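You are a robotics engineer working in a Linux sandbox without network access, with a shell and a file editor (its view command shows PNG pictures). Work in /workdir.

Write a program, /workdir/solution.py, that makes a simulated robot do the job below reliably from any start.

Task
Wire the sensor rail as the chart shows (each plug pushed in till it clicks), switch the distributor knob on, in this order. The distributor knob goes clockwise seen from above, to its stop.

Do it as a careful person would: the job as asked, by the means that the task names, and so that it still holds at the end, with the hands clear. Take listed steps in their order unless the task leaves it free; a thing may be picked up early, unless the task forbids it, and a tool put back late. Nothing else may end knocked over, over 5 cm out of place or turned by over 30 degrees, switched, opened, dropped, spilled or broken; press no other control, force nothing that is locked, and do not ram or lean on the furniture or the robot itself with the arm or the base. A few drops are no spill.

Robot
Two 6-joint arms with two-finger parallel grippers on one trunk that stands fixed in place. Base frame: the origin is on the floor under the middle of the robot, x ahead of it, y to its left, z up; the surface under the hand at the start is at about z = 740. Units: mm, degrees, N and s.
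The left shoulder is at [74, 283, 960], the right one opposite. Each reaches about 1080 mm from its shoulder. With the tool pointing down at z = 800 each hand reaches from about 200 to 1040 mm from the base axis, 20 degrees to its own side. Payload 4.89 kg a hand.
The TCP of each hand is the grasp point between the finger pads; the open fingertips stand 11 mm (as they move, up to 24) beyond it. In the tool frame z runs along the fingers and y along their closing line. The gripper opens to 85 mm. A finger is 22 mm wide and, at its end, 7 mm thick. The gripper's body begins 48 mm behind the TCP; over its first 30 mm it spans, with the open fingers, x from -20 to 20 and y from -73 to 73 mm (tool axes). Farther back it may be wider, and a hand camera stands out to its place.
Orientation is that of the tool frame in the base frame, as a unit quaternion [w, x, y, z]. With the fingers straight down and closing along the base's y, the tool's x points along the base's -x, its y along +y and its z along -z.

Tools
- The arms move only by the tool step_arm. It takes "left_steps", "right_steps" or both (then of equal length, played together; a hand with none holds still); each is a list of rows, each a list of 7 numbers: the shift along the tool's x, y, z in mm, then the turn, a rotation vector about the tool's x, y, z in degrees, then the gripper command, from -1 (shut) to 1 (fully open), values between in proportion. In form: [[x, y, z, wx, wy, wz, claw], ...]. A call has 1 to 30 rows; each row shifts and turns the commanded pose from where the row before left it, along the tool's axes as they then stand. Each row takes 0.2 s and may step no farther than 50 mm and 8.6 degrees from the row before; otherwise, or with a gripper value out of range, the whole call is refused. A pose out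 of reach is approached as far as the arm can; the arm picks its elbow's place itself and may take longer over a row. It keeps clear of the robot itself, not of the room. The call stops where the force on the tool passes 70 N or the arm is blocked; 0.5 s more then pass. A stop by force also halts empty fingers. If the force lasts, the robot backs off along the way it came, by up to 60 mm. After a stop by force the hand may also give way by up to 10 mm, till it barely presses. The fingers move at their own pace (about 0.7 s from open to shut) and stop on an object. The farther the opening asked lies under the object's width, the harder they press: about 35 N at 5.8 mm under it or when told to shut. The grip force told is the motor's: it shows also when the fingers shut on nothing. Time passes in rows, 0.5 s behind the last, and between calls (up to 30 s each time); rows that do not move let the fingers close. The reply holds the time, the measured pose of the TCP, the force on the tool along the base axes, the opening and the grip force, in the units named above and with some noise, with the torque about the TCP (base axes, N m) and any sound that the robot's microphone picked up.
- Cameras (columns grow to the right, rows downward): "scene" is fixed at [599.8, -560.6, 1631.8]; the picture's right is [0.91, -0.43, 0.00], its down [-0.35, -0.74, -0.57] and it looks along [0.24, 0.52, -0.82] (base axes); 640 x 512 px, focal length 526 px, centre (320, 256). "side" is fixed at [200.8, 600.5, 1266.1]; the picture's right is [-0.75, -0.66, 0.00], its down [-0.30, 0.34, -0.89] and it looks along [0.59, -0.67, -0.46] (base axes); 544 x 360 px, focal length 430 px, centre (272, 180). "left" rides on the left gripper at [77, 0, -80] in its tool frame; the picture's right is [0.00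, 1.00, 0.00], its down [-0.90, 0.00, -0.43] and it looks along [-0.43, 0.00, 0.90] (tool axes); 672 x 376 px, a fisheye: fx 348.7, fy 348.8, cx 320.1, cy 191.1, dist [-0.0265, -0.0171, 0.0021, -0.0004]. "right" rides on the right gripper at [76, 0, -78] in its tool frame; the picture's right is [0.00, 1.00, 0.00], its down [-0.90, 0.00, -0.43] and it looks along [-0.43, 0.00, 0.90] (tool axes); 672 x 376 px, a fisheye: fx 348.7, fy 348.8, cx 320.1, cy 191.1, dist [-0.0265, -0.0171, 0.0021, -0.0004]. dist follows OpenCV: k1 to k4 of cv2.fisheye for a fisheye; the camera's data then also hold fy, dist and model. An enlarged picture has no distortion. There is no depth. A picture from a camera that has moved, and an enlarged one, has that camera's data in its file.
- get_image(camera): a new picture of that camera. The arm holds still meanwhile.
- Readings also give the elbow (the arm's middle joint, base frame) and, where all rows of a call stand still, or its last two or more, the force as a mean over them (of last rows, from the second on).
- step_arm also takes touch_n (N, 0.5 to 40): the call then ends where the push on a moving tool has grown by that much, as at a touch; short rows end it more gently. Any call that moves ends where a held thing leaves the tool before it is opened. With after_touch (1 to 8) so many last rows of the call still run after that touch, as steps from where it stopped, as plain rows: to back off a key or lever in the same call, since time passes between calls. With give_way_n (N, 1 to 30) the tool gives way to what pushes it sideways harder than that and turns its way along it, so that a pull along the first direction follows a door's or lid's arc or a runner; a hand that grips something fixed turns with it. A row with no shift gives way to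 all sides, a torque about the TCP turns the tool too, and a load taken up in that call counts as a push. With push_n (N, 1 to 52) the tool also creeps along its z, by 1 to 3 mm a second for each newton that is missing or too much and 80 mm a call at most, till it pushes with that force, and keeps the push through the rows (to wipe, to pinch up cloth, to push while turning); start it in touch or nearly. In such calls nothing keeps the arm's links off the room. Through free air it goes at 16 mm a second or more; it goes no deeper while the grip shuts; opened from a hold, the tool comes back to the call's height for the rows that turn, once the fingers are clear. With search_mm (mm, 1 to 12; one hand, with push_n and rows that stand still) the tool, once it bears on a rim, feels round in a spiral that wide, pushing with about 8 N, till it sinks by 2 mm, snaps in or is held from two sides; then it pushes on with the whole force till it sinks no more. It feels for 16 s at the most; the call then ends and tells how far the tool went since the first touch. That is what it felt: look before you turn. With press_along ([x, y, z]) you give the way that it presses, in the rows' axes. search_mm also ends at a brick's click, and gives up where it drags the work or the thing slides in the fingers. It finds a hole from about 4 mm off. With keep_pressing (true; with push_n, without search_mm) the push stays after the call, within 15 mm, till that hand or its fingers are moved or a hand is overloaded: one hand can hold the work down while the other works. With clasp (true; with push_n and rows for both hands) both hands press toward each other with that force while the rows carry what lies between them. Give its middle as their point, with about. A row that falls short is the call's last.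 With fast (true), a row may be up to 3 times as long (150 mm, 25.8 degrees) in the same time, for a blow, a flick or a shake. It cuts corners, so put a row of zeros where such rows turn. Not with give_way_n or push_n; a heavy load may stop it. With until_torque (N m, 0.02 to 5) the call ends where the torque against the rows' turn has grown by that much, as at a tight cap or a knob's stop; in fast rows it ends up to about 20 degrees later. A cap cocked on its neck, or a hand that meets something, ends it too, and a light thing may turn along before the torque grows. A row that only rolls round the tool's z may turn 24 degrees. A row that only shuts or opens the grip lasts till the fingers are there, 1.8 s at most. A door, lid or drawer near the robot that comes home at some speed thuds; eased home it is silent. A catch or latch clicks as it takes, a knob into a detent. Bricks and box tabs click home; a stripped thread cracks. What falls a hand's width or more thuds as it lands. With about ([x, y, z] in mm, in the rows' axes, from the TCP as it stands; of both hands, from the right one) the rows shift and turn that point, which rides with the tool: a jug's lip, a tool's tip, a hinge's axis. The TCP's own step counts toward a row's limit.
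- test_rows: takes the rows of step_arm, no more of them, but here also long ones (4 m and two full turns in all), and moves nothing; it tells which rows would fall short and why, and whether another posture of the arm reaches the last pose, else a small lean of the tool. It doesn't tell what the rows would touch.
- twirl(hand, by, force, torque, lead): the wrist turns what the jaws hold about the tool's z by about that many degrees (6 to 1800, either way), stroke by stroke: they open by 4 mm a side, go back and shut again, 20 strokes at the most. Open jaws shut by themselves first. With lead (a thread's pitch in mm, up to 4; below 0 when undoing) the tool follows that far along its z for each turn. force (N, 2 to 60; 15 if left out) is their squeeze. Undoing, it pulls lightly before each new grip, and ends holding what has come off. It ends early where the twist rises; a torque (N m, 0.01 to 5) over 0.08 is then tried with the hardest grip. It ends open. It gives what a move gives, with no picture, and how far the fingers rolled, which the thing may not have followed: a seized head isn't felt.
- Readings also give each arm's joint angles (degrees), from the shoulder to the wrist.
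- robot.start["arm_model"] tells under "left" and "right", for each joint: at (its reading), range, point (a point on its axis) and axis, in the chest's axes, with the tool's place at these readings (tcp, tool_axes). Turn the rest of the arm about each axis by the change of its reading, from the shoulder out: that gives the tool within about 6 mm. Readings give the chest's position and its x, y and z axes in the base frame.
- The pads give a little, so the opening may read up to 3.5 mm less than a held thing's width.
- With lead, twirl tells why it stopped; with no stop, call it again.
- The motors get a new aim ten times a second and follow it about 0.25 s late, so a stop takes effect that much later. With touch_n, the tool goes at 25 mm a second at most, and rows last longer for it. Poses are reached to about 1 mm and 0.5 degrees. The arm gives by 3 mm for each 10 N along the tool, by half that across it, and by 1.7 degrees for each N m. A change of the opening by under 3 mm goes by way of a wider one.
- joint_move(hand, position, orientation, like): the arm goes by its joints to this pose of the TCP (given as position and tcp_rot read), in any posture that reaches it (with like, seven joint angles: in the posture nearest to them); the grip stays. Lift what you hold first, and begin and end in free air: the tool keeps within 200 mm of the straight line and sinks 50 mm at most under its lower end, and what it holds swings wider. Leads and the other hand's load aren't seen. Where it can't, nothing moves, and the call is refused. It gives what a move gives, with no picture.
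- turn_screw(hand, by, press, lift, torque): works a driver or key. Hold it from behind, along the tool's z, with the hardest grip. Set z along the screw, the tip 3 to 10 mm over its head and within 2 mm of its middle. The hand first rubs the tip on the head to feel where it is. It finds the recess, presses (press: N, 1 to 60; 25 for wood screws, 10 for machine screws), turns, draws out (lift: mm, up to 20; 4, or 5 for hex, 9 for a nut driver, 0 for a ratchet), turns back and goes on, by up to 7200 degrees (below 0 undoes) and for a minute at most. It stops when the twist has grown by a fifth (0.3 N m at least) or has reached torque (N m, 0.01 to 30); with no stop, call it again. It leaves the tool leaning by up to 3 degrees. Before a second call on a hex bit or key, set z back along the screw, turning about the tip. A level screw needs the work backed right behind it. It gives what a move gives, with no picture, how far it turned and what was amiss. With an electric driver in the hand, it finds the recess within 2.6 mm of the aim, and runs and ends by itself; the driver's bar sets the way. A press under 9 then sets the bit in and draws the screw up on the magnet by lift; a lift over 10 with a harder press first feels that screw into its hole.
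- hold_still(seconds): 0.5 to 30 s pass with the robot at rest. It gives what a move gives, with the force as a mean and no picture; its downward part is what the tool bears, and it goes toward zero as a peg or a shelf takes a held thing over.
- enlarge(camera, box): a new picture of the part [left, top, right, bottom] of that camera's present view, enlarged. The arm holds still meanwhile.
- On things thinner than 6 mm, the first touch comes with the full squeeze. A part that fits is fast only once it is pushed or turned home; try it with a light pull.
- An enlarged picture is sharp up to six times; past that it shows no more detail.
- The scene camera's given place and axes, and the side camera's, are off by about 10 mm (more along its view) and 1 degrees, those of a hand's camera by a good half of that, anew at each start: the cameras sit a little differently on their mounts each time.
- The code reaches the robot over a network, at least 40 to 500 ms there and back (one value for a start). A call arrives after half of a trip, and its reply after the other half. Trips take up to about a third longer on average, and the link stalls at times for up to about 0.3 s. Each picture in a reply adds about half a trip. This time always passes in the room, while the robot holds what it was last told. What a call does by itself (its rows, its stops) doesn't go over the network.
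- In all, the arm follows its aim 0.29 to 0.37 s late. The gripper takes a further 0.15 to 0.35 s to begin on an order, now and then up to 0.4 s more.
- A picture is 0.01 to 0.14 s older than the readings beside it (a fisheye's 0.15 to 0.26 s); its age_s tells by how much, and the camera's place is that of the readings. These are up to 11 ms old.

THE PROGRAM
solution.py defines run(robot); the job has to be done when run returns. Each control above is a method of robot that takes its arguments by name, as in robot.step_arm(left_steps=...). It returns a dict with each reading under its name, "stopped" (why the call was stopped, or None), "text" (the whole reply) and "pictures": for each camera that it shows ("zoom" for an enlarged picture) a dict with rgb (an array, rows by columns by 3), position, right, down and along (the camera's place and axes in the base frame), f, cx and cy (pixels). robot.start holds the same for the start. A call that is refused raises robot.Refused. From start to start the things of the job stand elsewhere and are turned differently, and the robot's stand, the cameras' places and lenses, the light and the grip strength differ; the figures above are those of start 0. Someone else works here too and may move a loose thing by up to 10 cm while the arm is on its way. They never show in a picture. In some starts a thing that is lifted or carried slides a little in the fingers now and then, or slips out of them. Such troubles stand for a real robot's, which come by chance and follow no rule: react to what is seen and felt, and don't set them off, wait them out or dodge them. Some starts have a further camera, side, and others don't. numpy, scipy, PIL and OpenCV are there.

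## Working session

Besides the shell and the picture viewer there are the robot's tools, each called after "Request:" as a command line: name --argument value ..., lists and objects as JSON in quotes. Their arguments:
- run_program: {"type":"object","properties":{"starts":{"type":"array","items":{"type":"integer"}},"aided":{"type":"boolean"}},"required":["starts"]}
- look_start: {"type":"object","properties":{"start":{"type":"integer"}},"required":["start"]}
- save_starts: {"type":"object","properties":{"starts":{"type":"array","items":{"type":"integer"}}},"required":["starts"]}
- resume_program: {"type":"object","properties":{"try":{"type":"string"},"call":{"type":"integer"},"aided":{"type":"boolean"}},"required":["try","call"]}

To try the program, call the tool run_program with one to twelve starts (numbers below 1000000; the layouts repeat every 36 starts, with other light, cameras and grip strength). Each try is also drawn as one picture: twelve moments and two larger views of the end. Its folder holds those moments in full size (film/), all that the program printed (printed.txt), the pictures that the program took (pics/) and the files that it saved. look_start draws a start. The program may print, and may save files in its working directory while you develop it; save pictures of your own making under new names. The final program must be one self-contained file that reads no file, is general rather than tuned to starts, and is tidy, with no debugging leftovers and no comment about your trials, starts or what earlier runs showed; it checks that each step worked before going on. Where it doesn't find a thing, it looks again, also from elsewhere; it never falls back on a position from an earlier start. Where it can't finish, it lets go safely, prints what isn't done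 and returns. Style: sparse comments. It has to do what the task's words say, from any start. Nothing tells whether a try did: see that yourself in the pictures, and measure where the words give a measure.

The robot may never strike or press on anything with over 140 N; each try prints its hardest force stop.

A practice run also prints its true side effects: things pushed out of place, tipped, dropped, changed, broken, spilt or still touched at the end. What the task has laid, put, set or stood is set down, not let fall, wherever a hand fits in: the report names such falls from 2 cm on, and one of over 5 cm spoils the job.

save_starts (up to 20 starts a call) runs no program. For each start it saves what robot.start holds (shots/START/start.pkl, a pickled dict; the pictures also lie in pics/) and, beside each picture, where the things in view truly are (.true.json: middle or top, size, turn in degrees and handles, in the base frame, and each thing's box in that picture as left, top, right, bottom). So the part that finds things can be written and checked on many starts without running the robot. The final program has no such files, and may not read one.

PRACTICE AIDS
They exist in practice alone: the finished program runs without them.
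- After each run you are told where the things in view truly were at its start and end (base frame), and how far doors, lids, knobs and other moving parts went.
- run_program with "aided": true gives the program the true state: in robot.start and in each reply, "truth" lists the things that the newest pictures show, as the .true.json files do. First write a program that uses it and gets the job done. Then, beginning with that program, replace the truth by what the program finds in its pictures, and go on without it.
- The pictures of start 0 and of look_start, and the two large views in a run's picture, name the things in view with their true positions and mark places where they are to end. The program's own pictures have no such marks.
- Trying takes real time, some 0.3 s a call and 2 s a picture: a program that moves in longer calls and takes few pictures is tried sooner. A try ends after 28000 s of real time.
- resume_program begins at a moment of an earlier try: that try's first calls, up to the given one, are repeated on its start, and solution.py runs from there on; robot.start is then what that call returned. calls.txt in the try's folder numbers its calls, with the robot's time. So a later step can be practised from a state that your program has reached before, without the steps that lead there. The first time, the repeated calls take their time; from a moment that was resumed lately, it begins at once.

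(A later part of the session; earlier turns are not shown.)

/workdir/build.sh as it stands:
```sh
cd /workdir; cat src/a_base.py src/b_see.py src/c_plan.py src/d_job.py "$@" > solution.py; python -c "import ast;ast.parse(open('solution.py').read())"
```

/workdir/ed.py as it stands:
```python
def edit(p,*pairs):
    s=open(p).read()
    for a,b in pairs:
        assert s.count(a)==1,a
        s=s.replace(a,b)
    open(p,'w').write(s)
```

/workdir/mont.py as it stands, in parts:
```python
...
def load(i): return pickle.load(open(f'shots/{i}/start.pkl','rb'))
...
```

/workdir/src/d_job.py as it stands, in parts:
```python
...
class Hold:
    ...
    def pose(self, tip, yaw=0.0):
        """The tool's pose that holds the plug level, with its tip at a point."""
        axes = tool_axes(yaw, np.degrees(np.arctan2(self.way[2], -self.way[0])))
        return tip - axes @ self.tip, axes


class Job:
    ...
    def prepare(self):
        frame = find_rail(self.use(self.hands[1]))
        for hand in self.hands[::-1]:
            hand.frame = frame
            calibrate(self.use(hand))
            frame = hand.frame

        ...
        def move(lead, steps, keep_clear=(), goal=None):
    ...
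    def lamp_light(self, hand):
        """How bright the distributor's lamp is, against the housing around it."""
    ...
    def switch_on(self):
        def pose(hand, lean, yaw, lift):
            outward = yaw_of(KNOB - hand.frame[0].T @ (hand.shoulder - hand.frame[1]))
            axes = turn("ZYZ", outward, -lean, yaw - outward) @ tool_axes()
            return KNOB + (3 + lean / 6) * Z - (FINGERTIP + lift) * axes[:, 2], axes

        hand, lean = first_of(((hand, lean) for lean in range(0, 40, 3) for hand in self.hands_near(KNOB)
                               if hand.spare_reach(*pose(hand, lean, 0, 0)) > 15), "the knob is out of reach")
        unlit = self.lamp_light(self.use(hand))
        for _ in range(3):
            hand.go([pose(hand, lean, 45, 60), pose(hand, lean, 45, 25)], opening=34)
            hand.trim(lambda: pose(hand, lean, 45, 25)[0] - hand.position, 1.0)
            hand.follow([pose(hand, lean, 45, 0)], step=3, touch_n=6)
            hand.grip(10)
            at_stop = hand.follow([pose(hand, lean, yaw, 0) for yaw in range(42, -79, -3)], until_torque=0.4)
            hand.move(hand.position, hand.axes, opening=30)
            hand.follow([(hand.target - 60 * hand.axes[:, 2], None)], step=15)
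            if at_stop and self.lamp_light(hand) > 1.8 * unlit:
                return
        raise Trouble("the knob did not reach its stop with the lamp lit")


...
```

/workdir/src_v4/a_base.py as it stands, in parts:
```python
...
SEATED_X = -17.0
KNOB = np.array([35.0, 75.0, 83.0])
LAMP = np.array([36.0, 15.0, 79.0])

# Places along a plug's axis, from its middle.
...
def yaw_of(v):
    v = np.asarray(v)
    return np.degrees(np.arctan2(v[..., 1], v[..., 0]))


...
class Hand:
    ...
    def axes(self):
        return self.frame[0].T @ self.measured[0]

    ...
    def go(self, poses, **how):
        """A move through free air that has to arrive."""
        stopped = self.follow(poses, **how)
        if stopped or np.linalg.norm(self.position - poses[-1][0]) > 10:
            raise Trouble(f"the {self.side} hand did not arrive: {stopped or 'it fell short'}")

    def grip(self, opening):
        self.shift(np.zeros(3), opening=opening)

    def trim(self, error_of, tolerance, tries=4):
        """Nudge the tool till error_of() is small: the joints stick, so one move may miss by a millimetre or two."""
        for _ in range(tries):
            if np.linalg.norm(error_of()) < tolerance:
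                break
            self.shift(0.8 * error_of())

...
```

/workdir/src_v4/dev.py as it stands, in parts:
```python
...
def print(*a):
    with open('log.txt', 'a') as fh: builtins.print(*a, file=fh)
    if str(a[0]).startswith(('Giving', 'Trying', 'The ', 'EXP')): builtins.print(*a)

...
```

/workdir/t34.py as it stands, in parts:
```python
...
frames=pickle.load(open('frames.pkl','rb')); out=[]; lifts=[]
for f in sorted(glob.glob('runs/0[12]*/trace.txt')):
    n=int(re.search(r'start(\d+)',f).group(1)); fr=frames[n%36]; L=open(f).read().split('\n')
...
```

View /workdir/v/a.png

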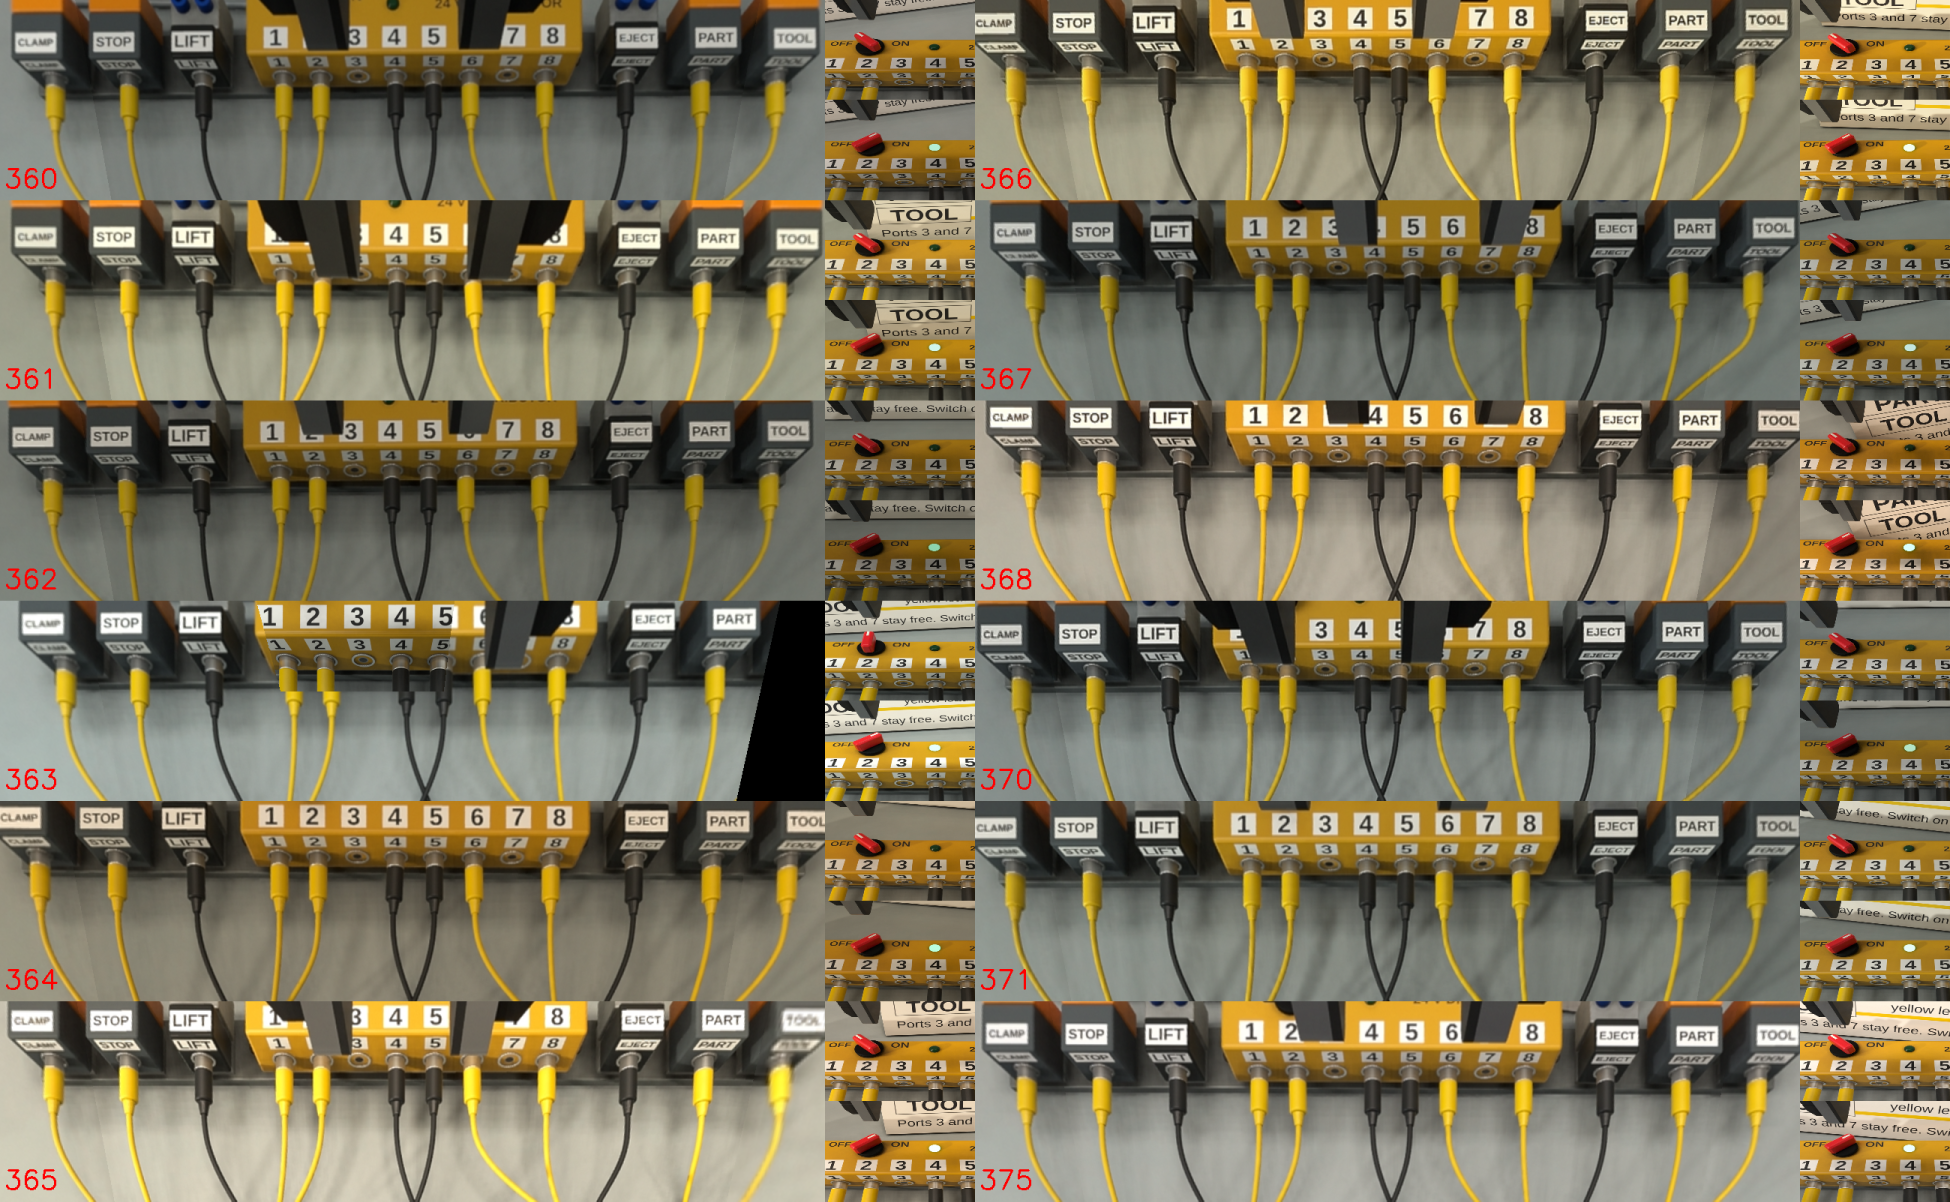

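```bash
cd /workdir && tail -n 26 runs/029_start363/calls.txt | cut -c1-220; echo; for f in runs/02[0-6]*/trace.txt; do grep -H "switch_on" $f | grep -i -E "torque|twist|heard" | sed -E 's/trace.txt//; s/switch_on<[a-z_]* //; s/\(.* hand\): the torque[^;]*//' | cut -c6-150; done | awk '{print}' | tail -50
```

```text
402 1010.2 s enlarge
403 1010.5 s enlarge
404 1010.8 s enlarge
405 1014.3 s step_arm
406 1014.6 s enlarge
407 1017.1 s step_arm
408 1019.7 s step_arm
409 1021.4 s step_arm
410 1025.1 s step_arm
411 1026.5 s step_arm
412 1028.1 s step_arm
413 1030.0 s step_arm
414 1030.2 s enlarge
415 1032.5 s step_arm
416 1033.5 s step_arm
417 1036.1 s step_arm
418 1037.5 s step_arm
419 1044.4 s step_arm
420 1046.3 s step_arm
421 1047.9 s step_arm
422 1049.5 s step_arm
423 1052.1 s step_arm
424 1052.4 s enlarge
425 1057.1 s step_arm
426 1061.0 s step_arm
427 1064.7 s step_arm

024_start248/:341 911.1 r [824.6, -25.1, 849.3] F [2.3, 3.5, 0.2] o 10.5 1.5 heard: click
024_start248/:342 913.1 r [824.3, -23.4, 849.4] F [-0.2, 1.6, 0.7] o 13.6 20.8 stopped in row 6 ; the commanded pose is now the measured one
024_start250/:316 857.9 l [825.4, -25.1, 849.3] F [0.6, 0.4, 0.0] o 9.8 0.9 heard: click
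024_start250/:317 860.1 l [826.0, -25.3, 849.3] F [0.8, 0.9, 0.5] o 14.9 12.6 stopped in row 6 ; the commanded pose is now the measured one
025_start252/:354 946.6 l [874.3, 25.1, 850.1] F [0.1, 0.0, 0.2] o 9.5 0.7 heard: click
025_start252/:355 948.3 l [874.7, 25.5, 850.0] F [0.4, 0.0, 0.3] o 13.0 20.2 stopped in row 5 ; the commanded pose is now the measured one
025_start253/:447 1126.7 r [874.8, -125.1, 850.1] F [1.3, 1.9, 1.4] o 10.1 1.3 heard: click
025_start253/:448 1129.0 r [874.2, -123.2, 850.1] F [0.7, 0.5, 0.7] o 16.2 15.0 stopped in row 7 ; the commanded pose is now the measured one
025_start254/:377 1062.4 l [876.0, 73.9, 849.1] F [0.7, 1.2, 0.9] o 10.2 0.7 heard: click
025_start254/:378 1064.6 l [876.5, 73.9, 849.0] F [1.0, -0.7, 0.0] o 15.0 13.3 stopped in row 7 ; the commanded pose is now the measured one
025_start255/:353 948.3 l [921.3, 27.3, 850.1] F [1.2, 2.4, -0.2] o 9.7 2.0 heard: click
025_start255/:354 949.9 l [921.8, 26.9, 850.3] F [2.0, 0.8, -0.2] o 12.9 19.5 stopped in row 5 ; the commanded pose is now the measured one
025_start256/:341 931.3 r [825.5, -74.8, 849.7] F [0.1, -0.2, 0.0] o 9.8 0.0 heard: click
025_start256/:342 933.5 r [824.6, -74.0, 850.1] F [-0.5, 0.1, 0.4] o 14.8 13.7 stopped in row 6 ; the commanded pose is now the measured one
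025_start258/:332 812.9 l [873.6, 25.2, 848.7] F [2.0, 2.2, -0.4] o 10.4 1.0 heard: click
025_start258/:333 815.5 l [873.5, 27.2, 848.6] F [1.6, 0.5, 0.3] o 15.4 12.2 stopped in row 7 ; the commanded pose is now the measured one
025_start259/:432 1224.1 r [825.1, -24.8, 850.2] F [2.8, 1.7, -1.5] o 9.5 1.1 heard: click
025_start259/:433 1226.0 r [825.2, -24.5, 850.1] F [1.4, 0.8, 0.1] o 12.5 20.2 stopped in row 5 ; the commanded pose is now the measured one
025_start260/:336 903.1 r [873.4, -24.8, 850.5] F [0.6, 2.9, -0.3] o 10.1 1.3 heard: click
025_start260/:337 905.8 r [873.1, -22.8, 850.6] F [1.9, 1.4, 0.4] o 15.4 13.8 stopped in row 7 ; the commanded pose is now the measured one
025_start262/:360 915.4 r [823.9, -74.9, 851.0] F [2.6, 4.2, -0.9] o 10.9 3.0 heard: click
025_start262/:361 917.8 r [823.6, -72.6, 851.1] F [0.2, 1.8, 0.8] o 15.8 13.1 stopped in row 7 ; the commanded pose is now the measured one
025_start263/:356 927.1 r [824.1, -25.1, 850.6] F [2.2, 3.1, 0.5] o 11.1 2.3 heard: click
025_start263/:357 929.2 r [824.0, -22.9, 850.7] F [0.5, 2.0, 0.6] o 15.4 12.3 stopped in row 7 ; the commanded pose is now the measured one
025_start278/:368 1080.5 r [923.2, -76.7, 852.1] F [0.4, 5.6, -0.2] o 10.0 2.2 heard: click
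025_start278/:369 1082.4 r [923.0, -76.4, 852.1] F [1.0, 1.8, -0.7] o 13.2 18.5 stopped in row 4 ; the commanded pose is now the measured one
026_start264/:321 827.5 l [922.1, 76.7, 850.1] F [0.9, 0.9, -0.1] o 10.1 1.0 heard: click
026_start264/:322 829.6 l [922.0, 77.8, 850.1] F [0.7, 3.3, 0.1] o 15.6 15.0 stopped in row 6 ; the commanded pose is now the measured one
026_start265/:360 940.9 r [920.9, -24.9, 851.0] F [1.8, 3.9, -0.7] o 10.8 5.5 heard: click
026_start265/:361 942.4 r [920.4, -24.4, 851.0] F [1.1, 0.1, 0.8] o 13.7 19.2 stopped in row 4 ; the commanded pose is now the measured one
026_start266/:372 1048.8 r [774.0, -74.5, 850.4] F [2.2, 3.2, -0.8] o 10.8 1.7 heard: click
026_start266/:373 1051.3 r [774.0, -72.7, 850.3] F [0.4, 0.8, 0.9] o 15.2 14.1 stopped in row 7 ; the commanded pose is now the measured one
026_start268/:568 1392.6 l [873.4, 25.9, 849.3] F [1.9, 0.7, -1.0] o 10.4 1.0 heard: click
026_start268/:569 1394.7 l [873.5, 27.0, 849.4] F [1.9, 1.3, 0.3] o 14.1 16.5 stopped in row 6 ; the commanded pose is now the measured one
026_start270/:675 1703.2 r [574.4, 76.1, 849.1] F [2.7, 1.2, 0.2] o 9.7 1.1 heard: click
026_start270/:676 1705.1 r [574.6, 76.4, 849.0] F [-0.5, 1.3, -0.8] o 12.7 18.7 stopped in row 5 ; the commanded pose is now the measured one
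026_start271/:390 925.1 r [920.8, -25.3, 852.1] F [3.2, 5.5, 0.5] o 10.6 2.4 heard: click
026_start271/:391 927.4 r [920.0, -24.4, 852.4] F [2.6, 0.7, -0.8] o 16.0 13.3 stopped in row 6 ; the commanded pose is now the measured one
026_start272/:556 1538.8 l [922.1, 76.6, 852.3] F [-1.2, 0.4, -0.2] o 9.9 0.2 heard: click
026_start272/:557 1540.5 l [922.4, 76.8, 852.2] F [2.2, 0.5, -0.1] o 13.2 16.4 stopped in row 6 ; the commanded pose is now the measured one
026_start275/:381 935.0 r [774.8, -124.6, 850.2] F [1.8, 3.9, -1.1] o 10.2 1.4 heard: click
026_start275/:382 936.9 r [773.9, -123.1, 850.2] F [0.3, 1.5, 0.6] o 14.3 15.2 stopped in row 6 ; the commanded pose is now the measured one
026_start276/:373 1039.9 l [874.9, 75.5, 849.0] F [0.1, 1.0, 0.1] o 10.2 0.0 heard: click
026_start276/:374 1042.4 l [874.7, 76.1, 848.8] F [-0.7, 1.7, 0.6] o 15.1 13.5 stopped in row 7 ; the commanded pose is now the measured one
026_start280/:484 1424.7 r [875.1, -75.4, 850.3] F [1.2, 0.5, -0.5] o 10.2 0.1 heard: click
026_start280/:485 1426.8 r [874.6, -74.0, 850.3] F [0.5, 1.5, 0.3] o 13.7 17.3 stopped in row 6 ; the commanded pose is now the measured one
026_start281/:422 1085.7 l [874.4, 25.6, 850.2] F [-0.6, 0.6, 0.1] o 10.0 0.0 heard: click
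026_start281/:423 1087.7 l [874.2, 26.0, 850.2] F [-0.9, 1.6, 0.6] o 15.5 14.6 stopped in row 7 ; the commanded pose is now the measured one
026_start297/:430 1176.9 r [824.6, -24.5, 850.5] F [0.4, 3.8, 0.4] o 9.6 1.6 heard: click
026_start297/:431 1179.1 r [824.2, -23.3, 850.5] F [-1.2, 2.4, 0.0] o 14.3 16.0 stopped in row 6 ; the commanded pose is now the measured one
```

```bash
cd /workdir && python - <<'E'
from ed import edit
edit('src/a_base.py',('''KNOB = np.array([35.0, 75.0, 83.0])
''','''KNOB = np.array([35.0, 75.0, 83.0])
KNOB_OFF, KNOB_ON = 45.0, -45.0
'''))
edit('src/d_job.py',
('''        for _ in range(3):
            hand.go([pose(hand, lean, 45, 60), pose(hand, lean, 45, 25)], opening=34)
            hand.trim(lambda: pose(hand, lean, 45, 25)[0] - hand.position, 1.0)
            hand.follow([pose(hand, lean, 45, 0)], step=3, touch_n=6)
            hand.grip(10)
            at_stop = hand.follow([pose(hand, lean, yaw, 0) for yaw in range(42, -79, -3)], until_torque=0.4)
            hand.move(hand.position, hand.axes, opening=30)
            hand.follow([(hand.target - 60 * hand.axes[:, 2], None)], step=15)
            if at_stop and self.lamp_light(hand) > 1.8 * unlit:
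                return
''','''        angle = KNOB_OFF
        for _ in range(5):
            hand.go([pose(hand, lean, angle, 60), pose(hand, lean, angle, 25)], opening=34)
            hand.trim(lambda: pose(hand, lean, angle, 25)[0] - hand.position, 1.0)
            hand.follow([pose(hand, lean, angle, 0)], step=3, touch_n=6)
            hand.grip(10)
            stopped = hand.follow([pose(hand, lean, yaw, 0) for yaw in np.arange(angle - 3, KNOB_ON - 34, -3)], until_torque=0.4)
            reached = float(yaw_of(-hand.axes[:, 0]))
            hand.move(hand.position, hand.axes, opening=30)
            hand.follow([(hand.target - 60 * hand.axes[:, 2], None)], step=15)
            lit = self.lamp_light(hand) > 1.8 * unlit
            if lit and reached < KNOB_ON and "torque" in (stopped or ""):
                return
            # The knob lags a little behind the fingers, unless they missed it altogether.
            angle = np.clip(reached + 5, KNOB_ON + 10, KNOB_OFF) if lit or reached > KNOB_ON else KNOB_OFF
'''))
E
cat > src/x_knob.py <<'E'


def run(robot):
    job = Job(robot); job.prepare()
    mode = int(abs(robot.start["left_position"][0]) * 10) % 4
    follow = Hand.follow; n = [0]
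    def f(self, poses, **k):
        if 'until_torque' in k:
            n[0] += 1
            if n[0] == 1 and mode: poses = poses[:(0, 14, 24, 31)[mode]]
        r = follow(self, poses, **k)
        if 'until_torque' in k: print(mode, len(poses), round(float(yaw_of(-self.axes[:, 0]))), r and r[:70], self.heard[-14:])
        return r
    Hand.follow = f
    ll = Job.lamp_light
    def g(s, h):
        v = ll(s, h); print('lamp', round(float(v), 2)); return v
    Job.lamp_light = g
    job.switch_on(); print('done')
E
./build.sh src/x_knob.py; python - <<'E'
import pickle
print([(n,int(abs(pickle.load(open(f'/workdir/shots/{n}/start.pkl','rb'))['left_position'][0])*10)%4) for n in (3,12,13,19,20,25,26,30,18,17,0)])
E
```

```text
[(3, 2), (12, 2), (13, 0), (19, 3), (20, 0), (25, 1), (26, 3), (30, 0), (18, 1), (17, 1), (0, 1)]
```

Request:
run_program --starts '[3,12,19,20,25,26,30,18]' --aided true

```text
start 3: the program ran to its end; ended at 97 s after 52 calls; force stops 0; side effects: none; picture: runs/030_start3/film.png
truly, at the start (base frame, mm): yellow lead middle [703.0, 119.0, 746.0]; yellow plug middle [800.0, 193.0, 747.0], turned 113.0 degrees; yellow plug middle [828.0, 129.0, 747.0], turned -141.0 degrees; yellow lead middle [736.0, -117.0, 743.0]; yellow plug middle [858.0, -108.0, 747.0], turned 59.0 degrees; yellow plug middle [846.0, -169.0, 747.0], turned -82.0 degrees; black lead middle [718.0, 106.0, 744.0]; black plug middle [833.0, 64.0, 747.0], turned 58.0 degrees; black plug middle [793.0, 8.0, 747.0], turned 50.0 degrees; black lead middle [668.0, -427.0, 743.0]; black plug middle [767.0, -355.0, 747.0], turned 90.0 degrees; black plug middle [789.0, -413.0, 747.0], turned -51.0 degrees; yellow lead middle [590.0, 213.0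, 742.0]; yellow plug middle [700.0, 267.0, 747.0], turned -78.0 degrees; yellow plug middle [712.0, 206.0, 747.0], turned -78.0 degrees; yellow lead middle [661.0, -184.0, 743.0]
truly, at the end (base frame, mm): yellow lead middle [703.0, 119.0, 746.0]; yellow plug middle [800.0, 193.0, 747.0], turned 113.0 degrees; yellow plug middle [828.0, 129.0, 747.0], turned -141.0 degrees; yellow lead middle [736.0, -117.0, 743.0]; yellow plug middle [858.0, -108.0, 747.0], turned 59.0 degrees; yellow plug middle [846.0, -169.0, 747.0], turned -82.0 degrees; black lead middle [718.0, 106.0, 744.0]; black plug middle [833.0, 64.0, 747.0], turned 58.0 degrees; black plug middle [793.0, 8.0, 747.0], turned 50.0 degrees; black lead middle [668.0, -427.0, 743.0]; black plug middle [767.0, -355.0, 747.0], turned 90.0 degrees; black plug middle [789.0, -413.0, 747.0], turned -51.0 degrees; yellow lead middle [590.0, 213.0, 742.0]; yellow plug middle [700.0, 267.0, 747.0], turned -78.0 degrees; yellow plug middle [712.0, 206.0, 747.0], turned -78.0 degrees; yellow lead middle [661.0, -184.0, 743.0]
lamp 0.41
2 24 -27 None heard: click
lamp 1.86
2 18 -55 stopped in row 12 (left hand): the torque grew by the amount asked; th heard: click
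lamp 1.87
done

start 12: the program ran to its end; ended at 93 s after 55 calls; force stops 0; side effects: none; picture: runs/030_start12/film.png
truly, at the start (base frame, mm): yellow lead middle [617.0, 199.0, 743.0]; yellow plug middle [739.0, 191.0, 747.0], turned 71.0 degrees; yellow plug middle [719.0, 132.0, 747.0], turned -103.0 degrees; yellow lead middle [703.0, -133.0, 743.0]; yellow plug middle [792.0, -53.0, 747.0], turned 116.0 degrees; yellow plug middle [824.0, -106.0, 747.0], turned -49.0 degrees; black lead middle [659.0, 28.0, 743.0]; black plug middle [767.0, 85.0, 747.0], turned 82.0 degrees; black plug middle [781.0, 25.0, 747.0], turned -59.0 degrees; black lead middle [692.0, -341.0, 743.0]; black plug middle [797.0, -278.0, 747.0], turned 85.0 degrees; black plug middle [814.0, -338.0, 747.0], turned -56.0 degrees; yellow lead middle [619.0, 368.0, 743.0]; yellow plug middle [739.0, 346.0, 747.0], turned 64.0 degrees; yellow plug middle [713.0, 290.0, 747.0], turned 61.0 degrees; yellow lead middle [633.0, -227.0, 743.0]
truly, at the end (base frame, mm): yellow lead middle [617.0, 199.0, 743.0]; yellow plug middle [739.0, 191.0, 747.0], turned 71.0 degrees; yellow plug middle [719.0, 132.0, 747.0], turned -103.0 degrees; yellow lead middle [703.0, -133.0, 743.0]; yellow plug middle [792.0, -53.0, 747.0], turned 116.0 degrees; yellow plug middle [824.0, -106.0, 747.0], turned -49.0 degrees; black lead middle [659.0, 28.0, 743.0]; black plug middle [767.0, 85.0, 747.0], turned 82.0 degrees; black plug middle [781.0, 25.0, 747.0], turned -59.0 degrees; black lead middle [692.0, -341.0, 743.0]; black plug middle [797.0, -278.0, 747.0], turned 85.0 degrees; black plug middle [814.0, -338.0, 747.0], turned -56.0 degrees; yellow lead middle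 [619.0, 368.0, 743.0]; yellow plug middle [739.0, 346.0, 747.0], turned 64.0 degrees; yellow plug middle [713.0, 290.0, 747.0], turned 61.0 degrees; yellow lead middle [633.0, -227.0, 743.0]
lamp 0.43
2 24 -27 None heard: click
lamp 1.59
2 19 -54 stopped in row 12 (left hand): the torque grew by the amount asked; th heard: click
lamp 1.67
done

start 19: the program ran to its end; ended at 97 s after 53 calls; force stops 0; side effects: none; picture: runs/030_start19/film.png
truly, at the start (base frame, mm): yellow lead middle [747.0, 110.0, 743.0]; yellow plug middle [865.0, 140.0, 747.0], turned -83.0 degrees; yellow plug middle [864.0, 78.0, 747.0], turned 82.0 degrees; yellow lead middle [647.0, -89.0, 745.0]; yellow plug middle [767.0, -113.0, 747.0], turned 79.0 degrees; yellow plug middle [739.0, -167.0, 747.0], turned 63.0 degrees; black lead middle [736.0, -54.0, 743.0]; black plug middle [855.0, -24.0, 747.0], turned 87.0 degrees; black plug middle [853.0, -87.0, 747.0], turned 88.0 degrees; black lead middle [652.0, -438.0, 743.0]; black plug middle [769.0, -402.0, 747.0], turned 71.0 degrees; black plug middle [772.0, -464.0, 747.0], turned -69.0 degrees; yellow lead middle [619.0, 144.0, 743.0]; yellow plug middle [704.0, 231.0, 747.0], turned -58.0 degrees; yellow plug middle [736.0, 178.0, 747.0], turned -58.0 degrees; yellow lead middle [726.0, -208.0, 743.0]
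truly, at the end (base frame, mm): yellow lead middle [747.0, 110.0, 743.0]; yellow plug middle [865.0, 140.0, 747.0], turned -83.0 degrees; yellow plug middle [864.0, 78.0, 747.0], turned 82.0 degrees; yellow lead middle [647.0, -89.0, 745.0]; yellow plug middle [767.0, -113.0, 747.0], turned 79.0 degrees; yellow plug middle [739.0, -167.0, 747.0], turned 63.0 degrees; black lead middle [736.0, -54.0, 743.0]; black plug middle [855.0, -24.0, 747.0], turned 87.0 degrees; black plug middle [853.0, -87.0, 747.0], turned 88.0 degrees; black lead middle [652.0, -438.0, 743.0]; black plug middle [769.0, -402.0, 747.0], turned 71.0 degrees; black plug middle [772.0, -464.0, 747.0], turned -69.0 degrees; yellow lead middle [619.0, 144.0, 743.0]; yellow plug middle [704.0, 231.0, 747.0], turned -58.0 degrees; yellow plug middle [736.0, 178.0, 747.0], turned -58.0 degrees; yellow lead middle [726.0, -208.0, 743.0]
lamp 0.48
3 31 -48 None heard: click
lamp 1.88
3 14 -51 stopped in row 7 (right hand): the torque grew by the amount asked; th heard: click
lamp 2.02
done

start 20: the program ran to its end; ended at 94 s after 43 calls; force stops 0; side effects: none; picture: runs/030_start20/film.png
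truly, at the start (base frame, mm): yellow lead middle [594.0, 112.0, 743.0]; yellow plug middle [716.0, 118.0, 747.0], turned 78.0 degrees; yellow plug middle [703.0, 58.0, 747.0], turned 77.0 degrees; yellow lead middle [705.0, -45.0, 744.0]; yellow plug middle [828.0, -54.0, 747.0], turned -109.0 degrees; yellow plug middle [806.0, -112.0, 747.0], turned -107.0 degrees; black lead middle [686.0, -14.0, 744.0]; black plug middle [783.0, 60.0, 747.0], turned -65.0 degrees; black plug middle [806.0, 5.0, 747.0], turned -154.0 degrees; black lead middle [678.0, -356.0, 743.0]; black plug middle [793.0, -316.0, 747.0], turned 73.0 degrees; black plug middle [798.0, -377.0, 747.0], turned -67.0 degrees; yellow lead middle [664.0, 370.0, 743.0]; yellow plug middle [786.0, 381.0, 747.0], turned 59.0 degrees; yellow plug middle [775.0, 320.0, 747.0], turned -81.0 degrees; yellow lead middle [588.0, -180.0, 742.0]
truly, at the end (base frame, mm): yellow lead middle [594.0, 112.0, 743.0]; yellow plug middle [716.0, 118.0, 747.0], turned 78.0 degrees; yellow plug middle [703.0, 58.0, 747.0], turned 77.0 degrees; yellow lead middle [705.0, -45.0, 744.0]; yellow plug middle [828.0, -54.0, 747.0], turned -109.0 degrees; yellow plug middle [806.0, -112.0, 747.0], turned -107.0 degrees; black lead middle [686.0, -14.0, 744.0]; black plug middle [783.0, 60.0, 747.0], turned -65.0 degrees; black plug middle [806.0, 5.0, 747.0], turned -154.0 degrees; black lead middle [678.0, -356.0, 743.0]; black plug middle [793.0, -316.0, 747.0], turned 73.0 degrees; black plug middle [798.0, -377.0, 747.0], turned -67.0 degrees; yellow lead middle [664.0, 370.0, 743.0]; yellow plug middle [786.0, 381.0, 747.0], turned 59.0 degrees; yellow plug middle [775.0, 320.0, 747.0], turned -81.0 degrees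; yellow lead middle [588.0, -180.0, 742.0]
lamp 0.42
0 41 -60 stopped in row 6 (left hand): the torque grew by the amount asked; the heard: click
lamp 2.18
done

start 25: the program ran to its end; ended at 92 s after 49 calls; force stops 0; side effects: none; picture: runs/030_start25/film.png
truly, at the start (base frame, mm): yellow lead middle [707.0, 91.0, 743.0]; yellow plug middle [814.0, 149.0, 747.0], turned 83.0 degrees; yellow plug middle [829.0, 88.0, 747.0], turned -58.0 degrees; yellow lead middle [740.0, -141.0, 743.0]; yellow plug middle [837.0, -67.0, 747.0], turned 90.0 degrees; yellow plug middle [861.0, -124.0, 747.0], turned -48.0 degrees; black lead middle [665.0, -11.0, 743.0]; black plug middle [777.0, 37.0, 747.0], turned 77.0 degrees; black plug middle [787.0, -25.0, 747.0], turned -63.0 degrees; black lead middle [733.0, -368.0, 743.0]; black plug middle [845.0, -320.0, 747.0], turned 77.0 degrees; black plug middle [854.0, -381.0, 747.0], turned -63.0 degrees; yellow lead middle [678.0, 272.0, 743.0]; yellow plug middle [798.0, 290.0, 747.0], turned 63.0 degrees; yellow plug middle [791.0, 228.0, 747.0], turned -78.0 degrees; yellow lead middle [641.0, -217.0, 743.0]
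truly, at the end (base frame, mm): yellow lead middle [707.0, 91.0, 743.0]; yellow plug middle [814.0, 149.0, 747.0], turned 83.0 degrees; yellow plug middle [829.0, 88.0, 747.0], turned -58.0 degrees; yellow lead middle [740.0, -141.0, 743.0]; yellow plug middle [837.0, -67.0, 747.0], turned 90.0 degrees; yellow plug middle [861.0, -124.0, 747.0], turned -48.0 degrees; black lead middle [665.0, -11.0, 743.0]; black plug middle [777.0, 37.0, 747.0], turned 77.0 degrees; black plug middle [787.0, -25.0, 747.0], turned -63.0 degrees; black lead middle [733.0, -368.0, 743.0]; black plug middle [845.0, -320.0, 747.0], turned 77.0 degrees; black plug middle [854.0, -381.0, 747.0], turned -63.0 degrees; yellow lead middle [678.0, 272.0, 743.0]; yellow plug middle [798.0, 290.0, 747.0], turned 63.0 degrees; yellow plug middle [791.0, 228.0, 747.0], turned -78.0 degrees; yellow lead middle [641.0, -217.0, 743.0]
lamp 0.44
1 14 3 None 
lamp 0.41
1 29 -54 stopped in row 22 (left hand): the torque grew by the amount asked; th heard: click
lamp 1.73
done

start 26: the program ran to its end; ended at 98 s after 52 calls; force stops 0; side effects: none; picture: runs/030_start26/film.png
truly, at the start (base frame, mm): yellow lead middle [744.0, -7.0, 744.0]; yellow plug middle [840.0, 69.0, 747.0], turned 114.0 degrees; yellow plug middle [864.0, 11.0, 747.0], turned 117.0 degrees; yellow lead middle [645.0, -201.0, 743.0]; yellow plug middle [759.0, -157.0, 747.0], turned 85.0 degrees; yellow plug middle [766.0, -218.0, 747.0], turned -70.0 degrees; black lead middle [726.0, -45.0, 744.0]; black plug middle [846.0, -49.0, 747.0], turned 157.0 degrees; black plug middle [831.0, -111.0, 747.0], turned 70.0 degrees; black lead middle [796.0, -549.0, 743.0]; black plug middle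 [870.0, -452.0, 747.0], turned 107.0 degrees; black plug middle [908.0, -501.0, 747.0], turned -34.0 degrees; yellow lead middle [636.0, 103.0, 743.0]; yellow plug middle [726.0, 186.0, 747.0], turned 54.0 degrees; yellow plug middle [755.0, 131.0, 747.0], turned -57.0 degrees; yellow lead middle [729.0, -361.0, 743.0]
truly, at the end (base frame, mm): yellow lead middle [744.0, -7.0, 744.0]; yellow plug middle [840.0, 69.0, 747.0], turned 114.0 degrees; yellow plug middle [864.0, 11.0, 747.0], turned 117.0 degrees; yellow lead middle [645.0, -201.0, 743.0]; yellow plug middle [759.0, -157.0, 747.0], turned 85.0 degrees; yellow plug middle [766.0, -218.0, 747.0], turned -70.0 degrees; black lead middle [726.0, -45.0, 744.0]; black plug middle [846.0, -49.0, 747.0], turned 157.0 degrees; black plug middle [831.0, -111.0, 747.0], turned 70.0 degrees; black lead middle [796.0, -549.0, 743.0]; black plug middle [870.0, -452.0, 747.0], turned 107.0 degrees; black plug middle [908.0, -501.0, 747.0], turned -34.0 degrees; yellow lead middle [636.0, 103.0, 743.0]; yellow plug middle [726.0, 186.0, 747.0], turned 54.0 degrees; yellow plug middle [755.0, 131.0, 747.0], turned -57.0 degrees; yellow lead middle [729.0, -361.0, 743.0]
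lamp 0.45
3 31 -48 None heard: click
lamp 1.6
3 14 -57 stopped in row 9 (right hand): the torque grew by the amount asked; th heard: click
lamp 1.58
done

start 30: the program ran to its end; ended at 78 s after 41 calls; force stops 0; side effects: none; picture: runs/030_start30/film.png
truly, at the start (base frame, mm): yellow lead middle [615.0, 49.0, 743.0]; yellow plug middle [733.0, 79.0, 747.0], turned -90.0 degrees; yellow plug middle [733.0, 17.0, 747.0], turned -89.0 degrees; yellow lead middle [642.0, -92.0, 743.0]; yellow plug middle [764.0, -84.0, 747.0], turned 72.0 degrees; yellow plug middle [752.0, -145.0, 747.0], turned -96.0 degrees; black lead middle [749.0, 47.0, 744.0]; black plug middle [870.0, 79.0, 747.0], turned -111.0 degrees; black plug middle [842.0, 24.0, 747.0], turned -116.0 degrees; black lead middle [751.0, -370.0, 743.0]; black plug middle [863.0, -322.0, 747.0], turned 78.0 degrees; black plug middle [872.0, -383.0, 747.0], turned -63.0 degrees; yellow lead middle [718.0, 269.0, 743.0]; yellow plug middle [828.0, 322.0, 747.0], turned 80.0 degrees; yellow plug middle [840.0, 261.0, 747.0], turned -61.0 degrees; yellow lead middle [697.0, -191.0, 743.0]
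truly, at the end (base frame, mm): yellow lead middle [615.0, 49.0, 743.0]; yellow plug middle [733.0, 79.0, 747.0], turned -90.0 degrees; yellow plug middle [733.0, 17.0, 747.0], turned -89.0 degrees; yellow lead middle [642.0, -92.0, 743.0]; yellow plug middle [764.0, -84.0, 747.0], turned 72.0 degrees; yellow plug middle [752.0, -145.0, 747.0], turned -96.0 degrees; black lead middle [749.0, 47.0, 744.0]; black plug middle [870.0, 79.0, 747.0], turned -111.0 degrees; black plug middle [842.0, 24.0, 747.0], turned -116.0 degrees; black lead middle [751.0, -370.0, 743.0]; black plug middle [863.0, -322.0, 747.0], turned 78.0 degrees; black plug middle [872.0, -383.0, 747.0], turned -63.0 degrees; yellow lead middle [718.0, 269.0, 743.0]; yellow plug middle [828.0, 322.0, 747.0], turned 80.0 degrees; yellow plug middle [840.0, 261.0, 747.0], turned -61.0 degrees; yellow lead middle [697.0, -191.0, 743.0]
lamp 0.42
0 41 -61 stopped in row 7 (left hand): the torque grew by the amount asked; the heard: click
lamp 1.93
done

start 18: the program ran to its end; ended at 87 s after 52 calls; force stops 0; side effects: none; picture: runs/030_start18/film.png
truly, at the start (base frame, mm): yellow lead middle [295.0, 235.0, 743.0]; yellow plug middle [406.0, 187.0, 747.0], turned 127.0 degrees; yellow plug middle [368.0, 138.0, 747.0], turned 45.0 degrees; yellow lead middle [304.0, -75.0, 747.0]; yellow plug middle [407.0, -8.0, 747.0], turned 110.0 degrees; yellow plug middle [426.0, -68.0, 747.0], turned -145.0 degrees; black lead middle [384.0, -34.0, 743.0]; black plug middle [483.0, 22.0, 747.0], turned -82.0 degrees; black plug middle [515.0, -37.0, 747.0], turned -77.0 degrees; black lead middle [329.0, -312.0, 743.0]; black plug middle [443.0, -267.0, 747.0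], turned 76.0 degrees; black plug middle [450.0, -328.0, 747.0], turned -65.0 degrees; yellow lead middle [383.0, 256.0, 744.0]; yellow plug middle [488.0, 318.0, 747.0], turned 107.0 degrees; yellow plug middle [505.0, 259.0, 747.0], turned 106.0 degrees; yellow lead middle [304.0, -106.0, 743.0]
truly, at the end (base frame, mm): yellow lead middle [295.0, 235.0, 743.0]; yellow plug middle [406.0, 187.0, 747.0], turned 127.0 degrees; yellow plug middle [368.0, 138.0, 747.0], turned 45.0 degrees; yellow lead middle [304.0, -75.0, 747.0]; yellow plug middle [407.0, -8.0, 747.0], turned 110.0 degrees; yellow plug middle [426.0, -68.0, 747.0], turned -145.0 degrees; black lead middle [384.0, -34.0, 743.0]; black plug middle [483.0, 22.0, 747.0], turned -82.0 degrees; black plug middle [515.0, -37.0, 747.0], turned -77.0 degrees; black lead middle [329.0, -312.0, 743.0]; black plug middle [443.0, -267.0, 747.0], turned 76.0 degrees; black plug middle [450.0, -328.0, 747.0], turned -65.0 degrees; yellow lead middle [383.0, 256.0, 744.0]; yellow plug middle [488.0, 318.0, 747.0], turned 107.0 degrees; yellow plug middle [505.0, 259.0, 747.0], turned 106.0 degrees; yellow lead middle [304.0, -106.0, 743.0]
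lamp 0.45
1 14 3 None 
lamp 0.44
1 28 -56 stopped in row 23 (left hand): the torque grew by the amount asked; th heard: click
lamp 1.78
done
```

```bash
cd /workdir && ./build.sh && md5sum solution.py && diff final_029.py solution.py | grep -c '^[<>]' && tail -n 22 solution.py
```

```text
4b7071d9bb6f5a22587acc322457d28e  solution.py
18
            lit = self.lamp_light(hand) > 1.8 * unlit
            if lit and reached < KNOB_ON and "torque" in (stopped or ""):
                return
            # The knob lags a little behind the fingers, unless they missed it altogether.
            angle = np.clip(reached + 5, KNOB_ON + 10, KNOB_OFF) if lit or reached > KNOB_ON else KNOB_OFF
        raise Trouble("the knob did not reach its stop with the lamp lit")


def run(robot):
    job = Job(robot)
    try:
        job.prepare()
        job.wire_up()
        job.switch_on()
        print("The rail is wired and the distributor is on.")
    except (Trouble, robot.Refused) as trouble:
        job.recover()
        missing = [f"the lead from {a} to {b}" for a, b, _ in job.open_wires] + ["switching the distributor on"]
        print(f"Giving up: {trouble}. Not done: {', '.join(missing)}.")
    job.hand.park()
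    for hand in job.hands:
        hand.withdraw(*hand.home)
```

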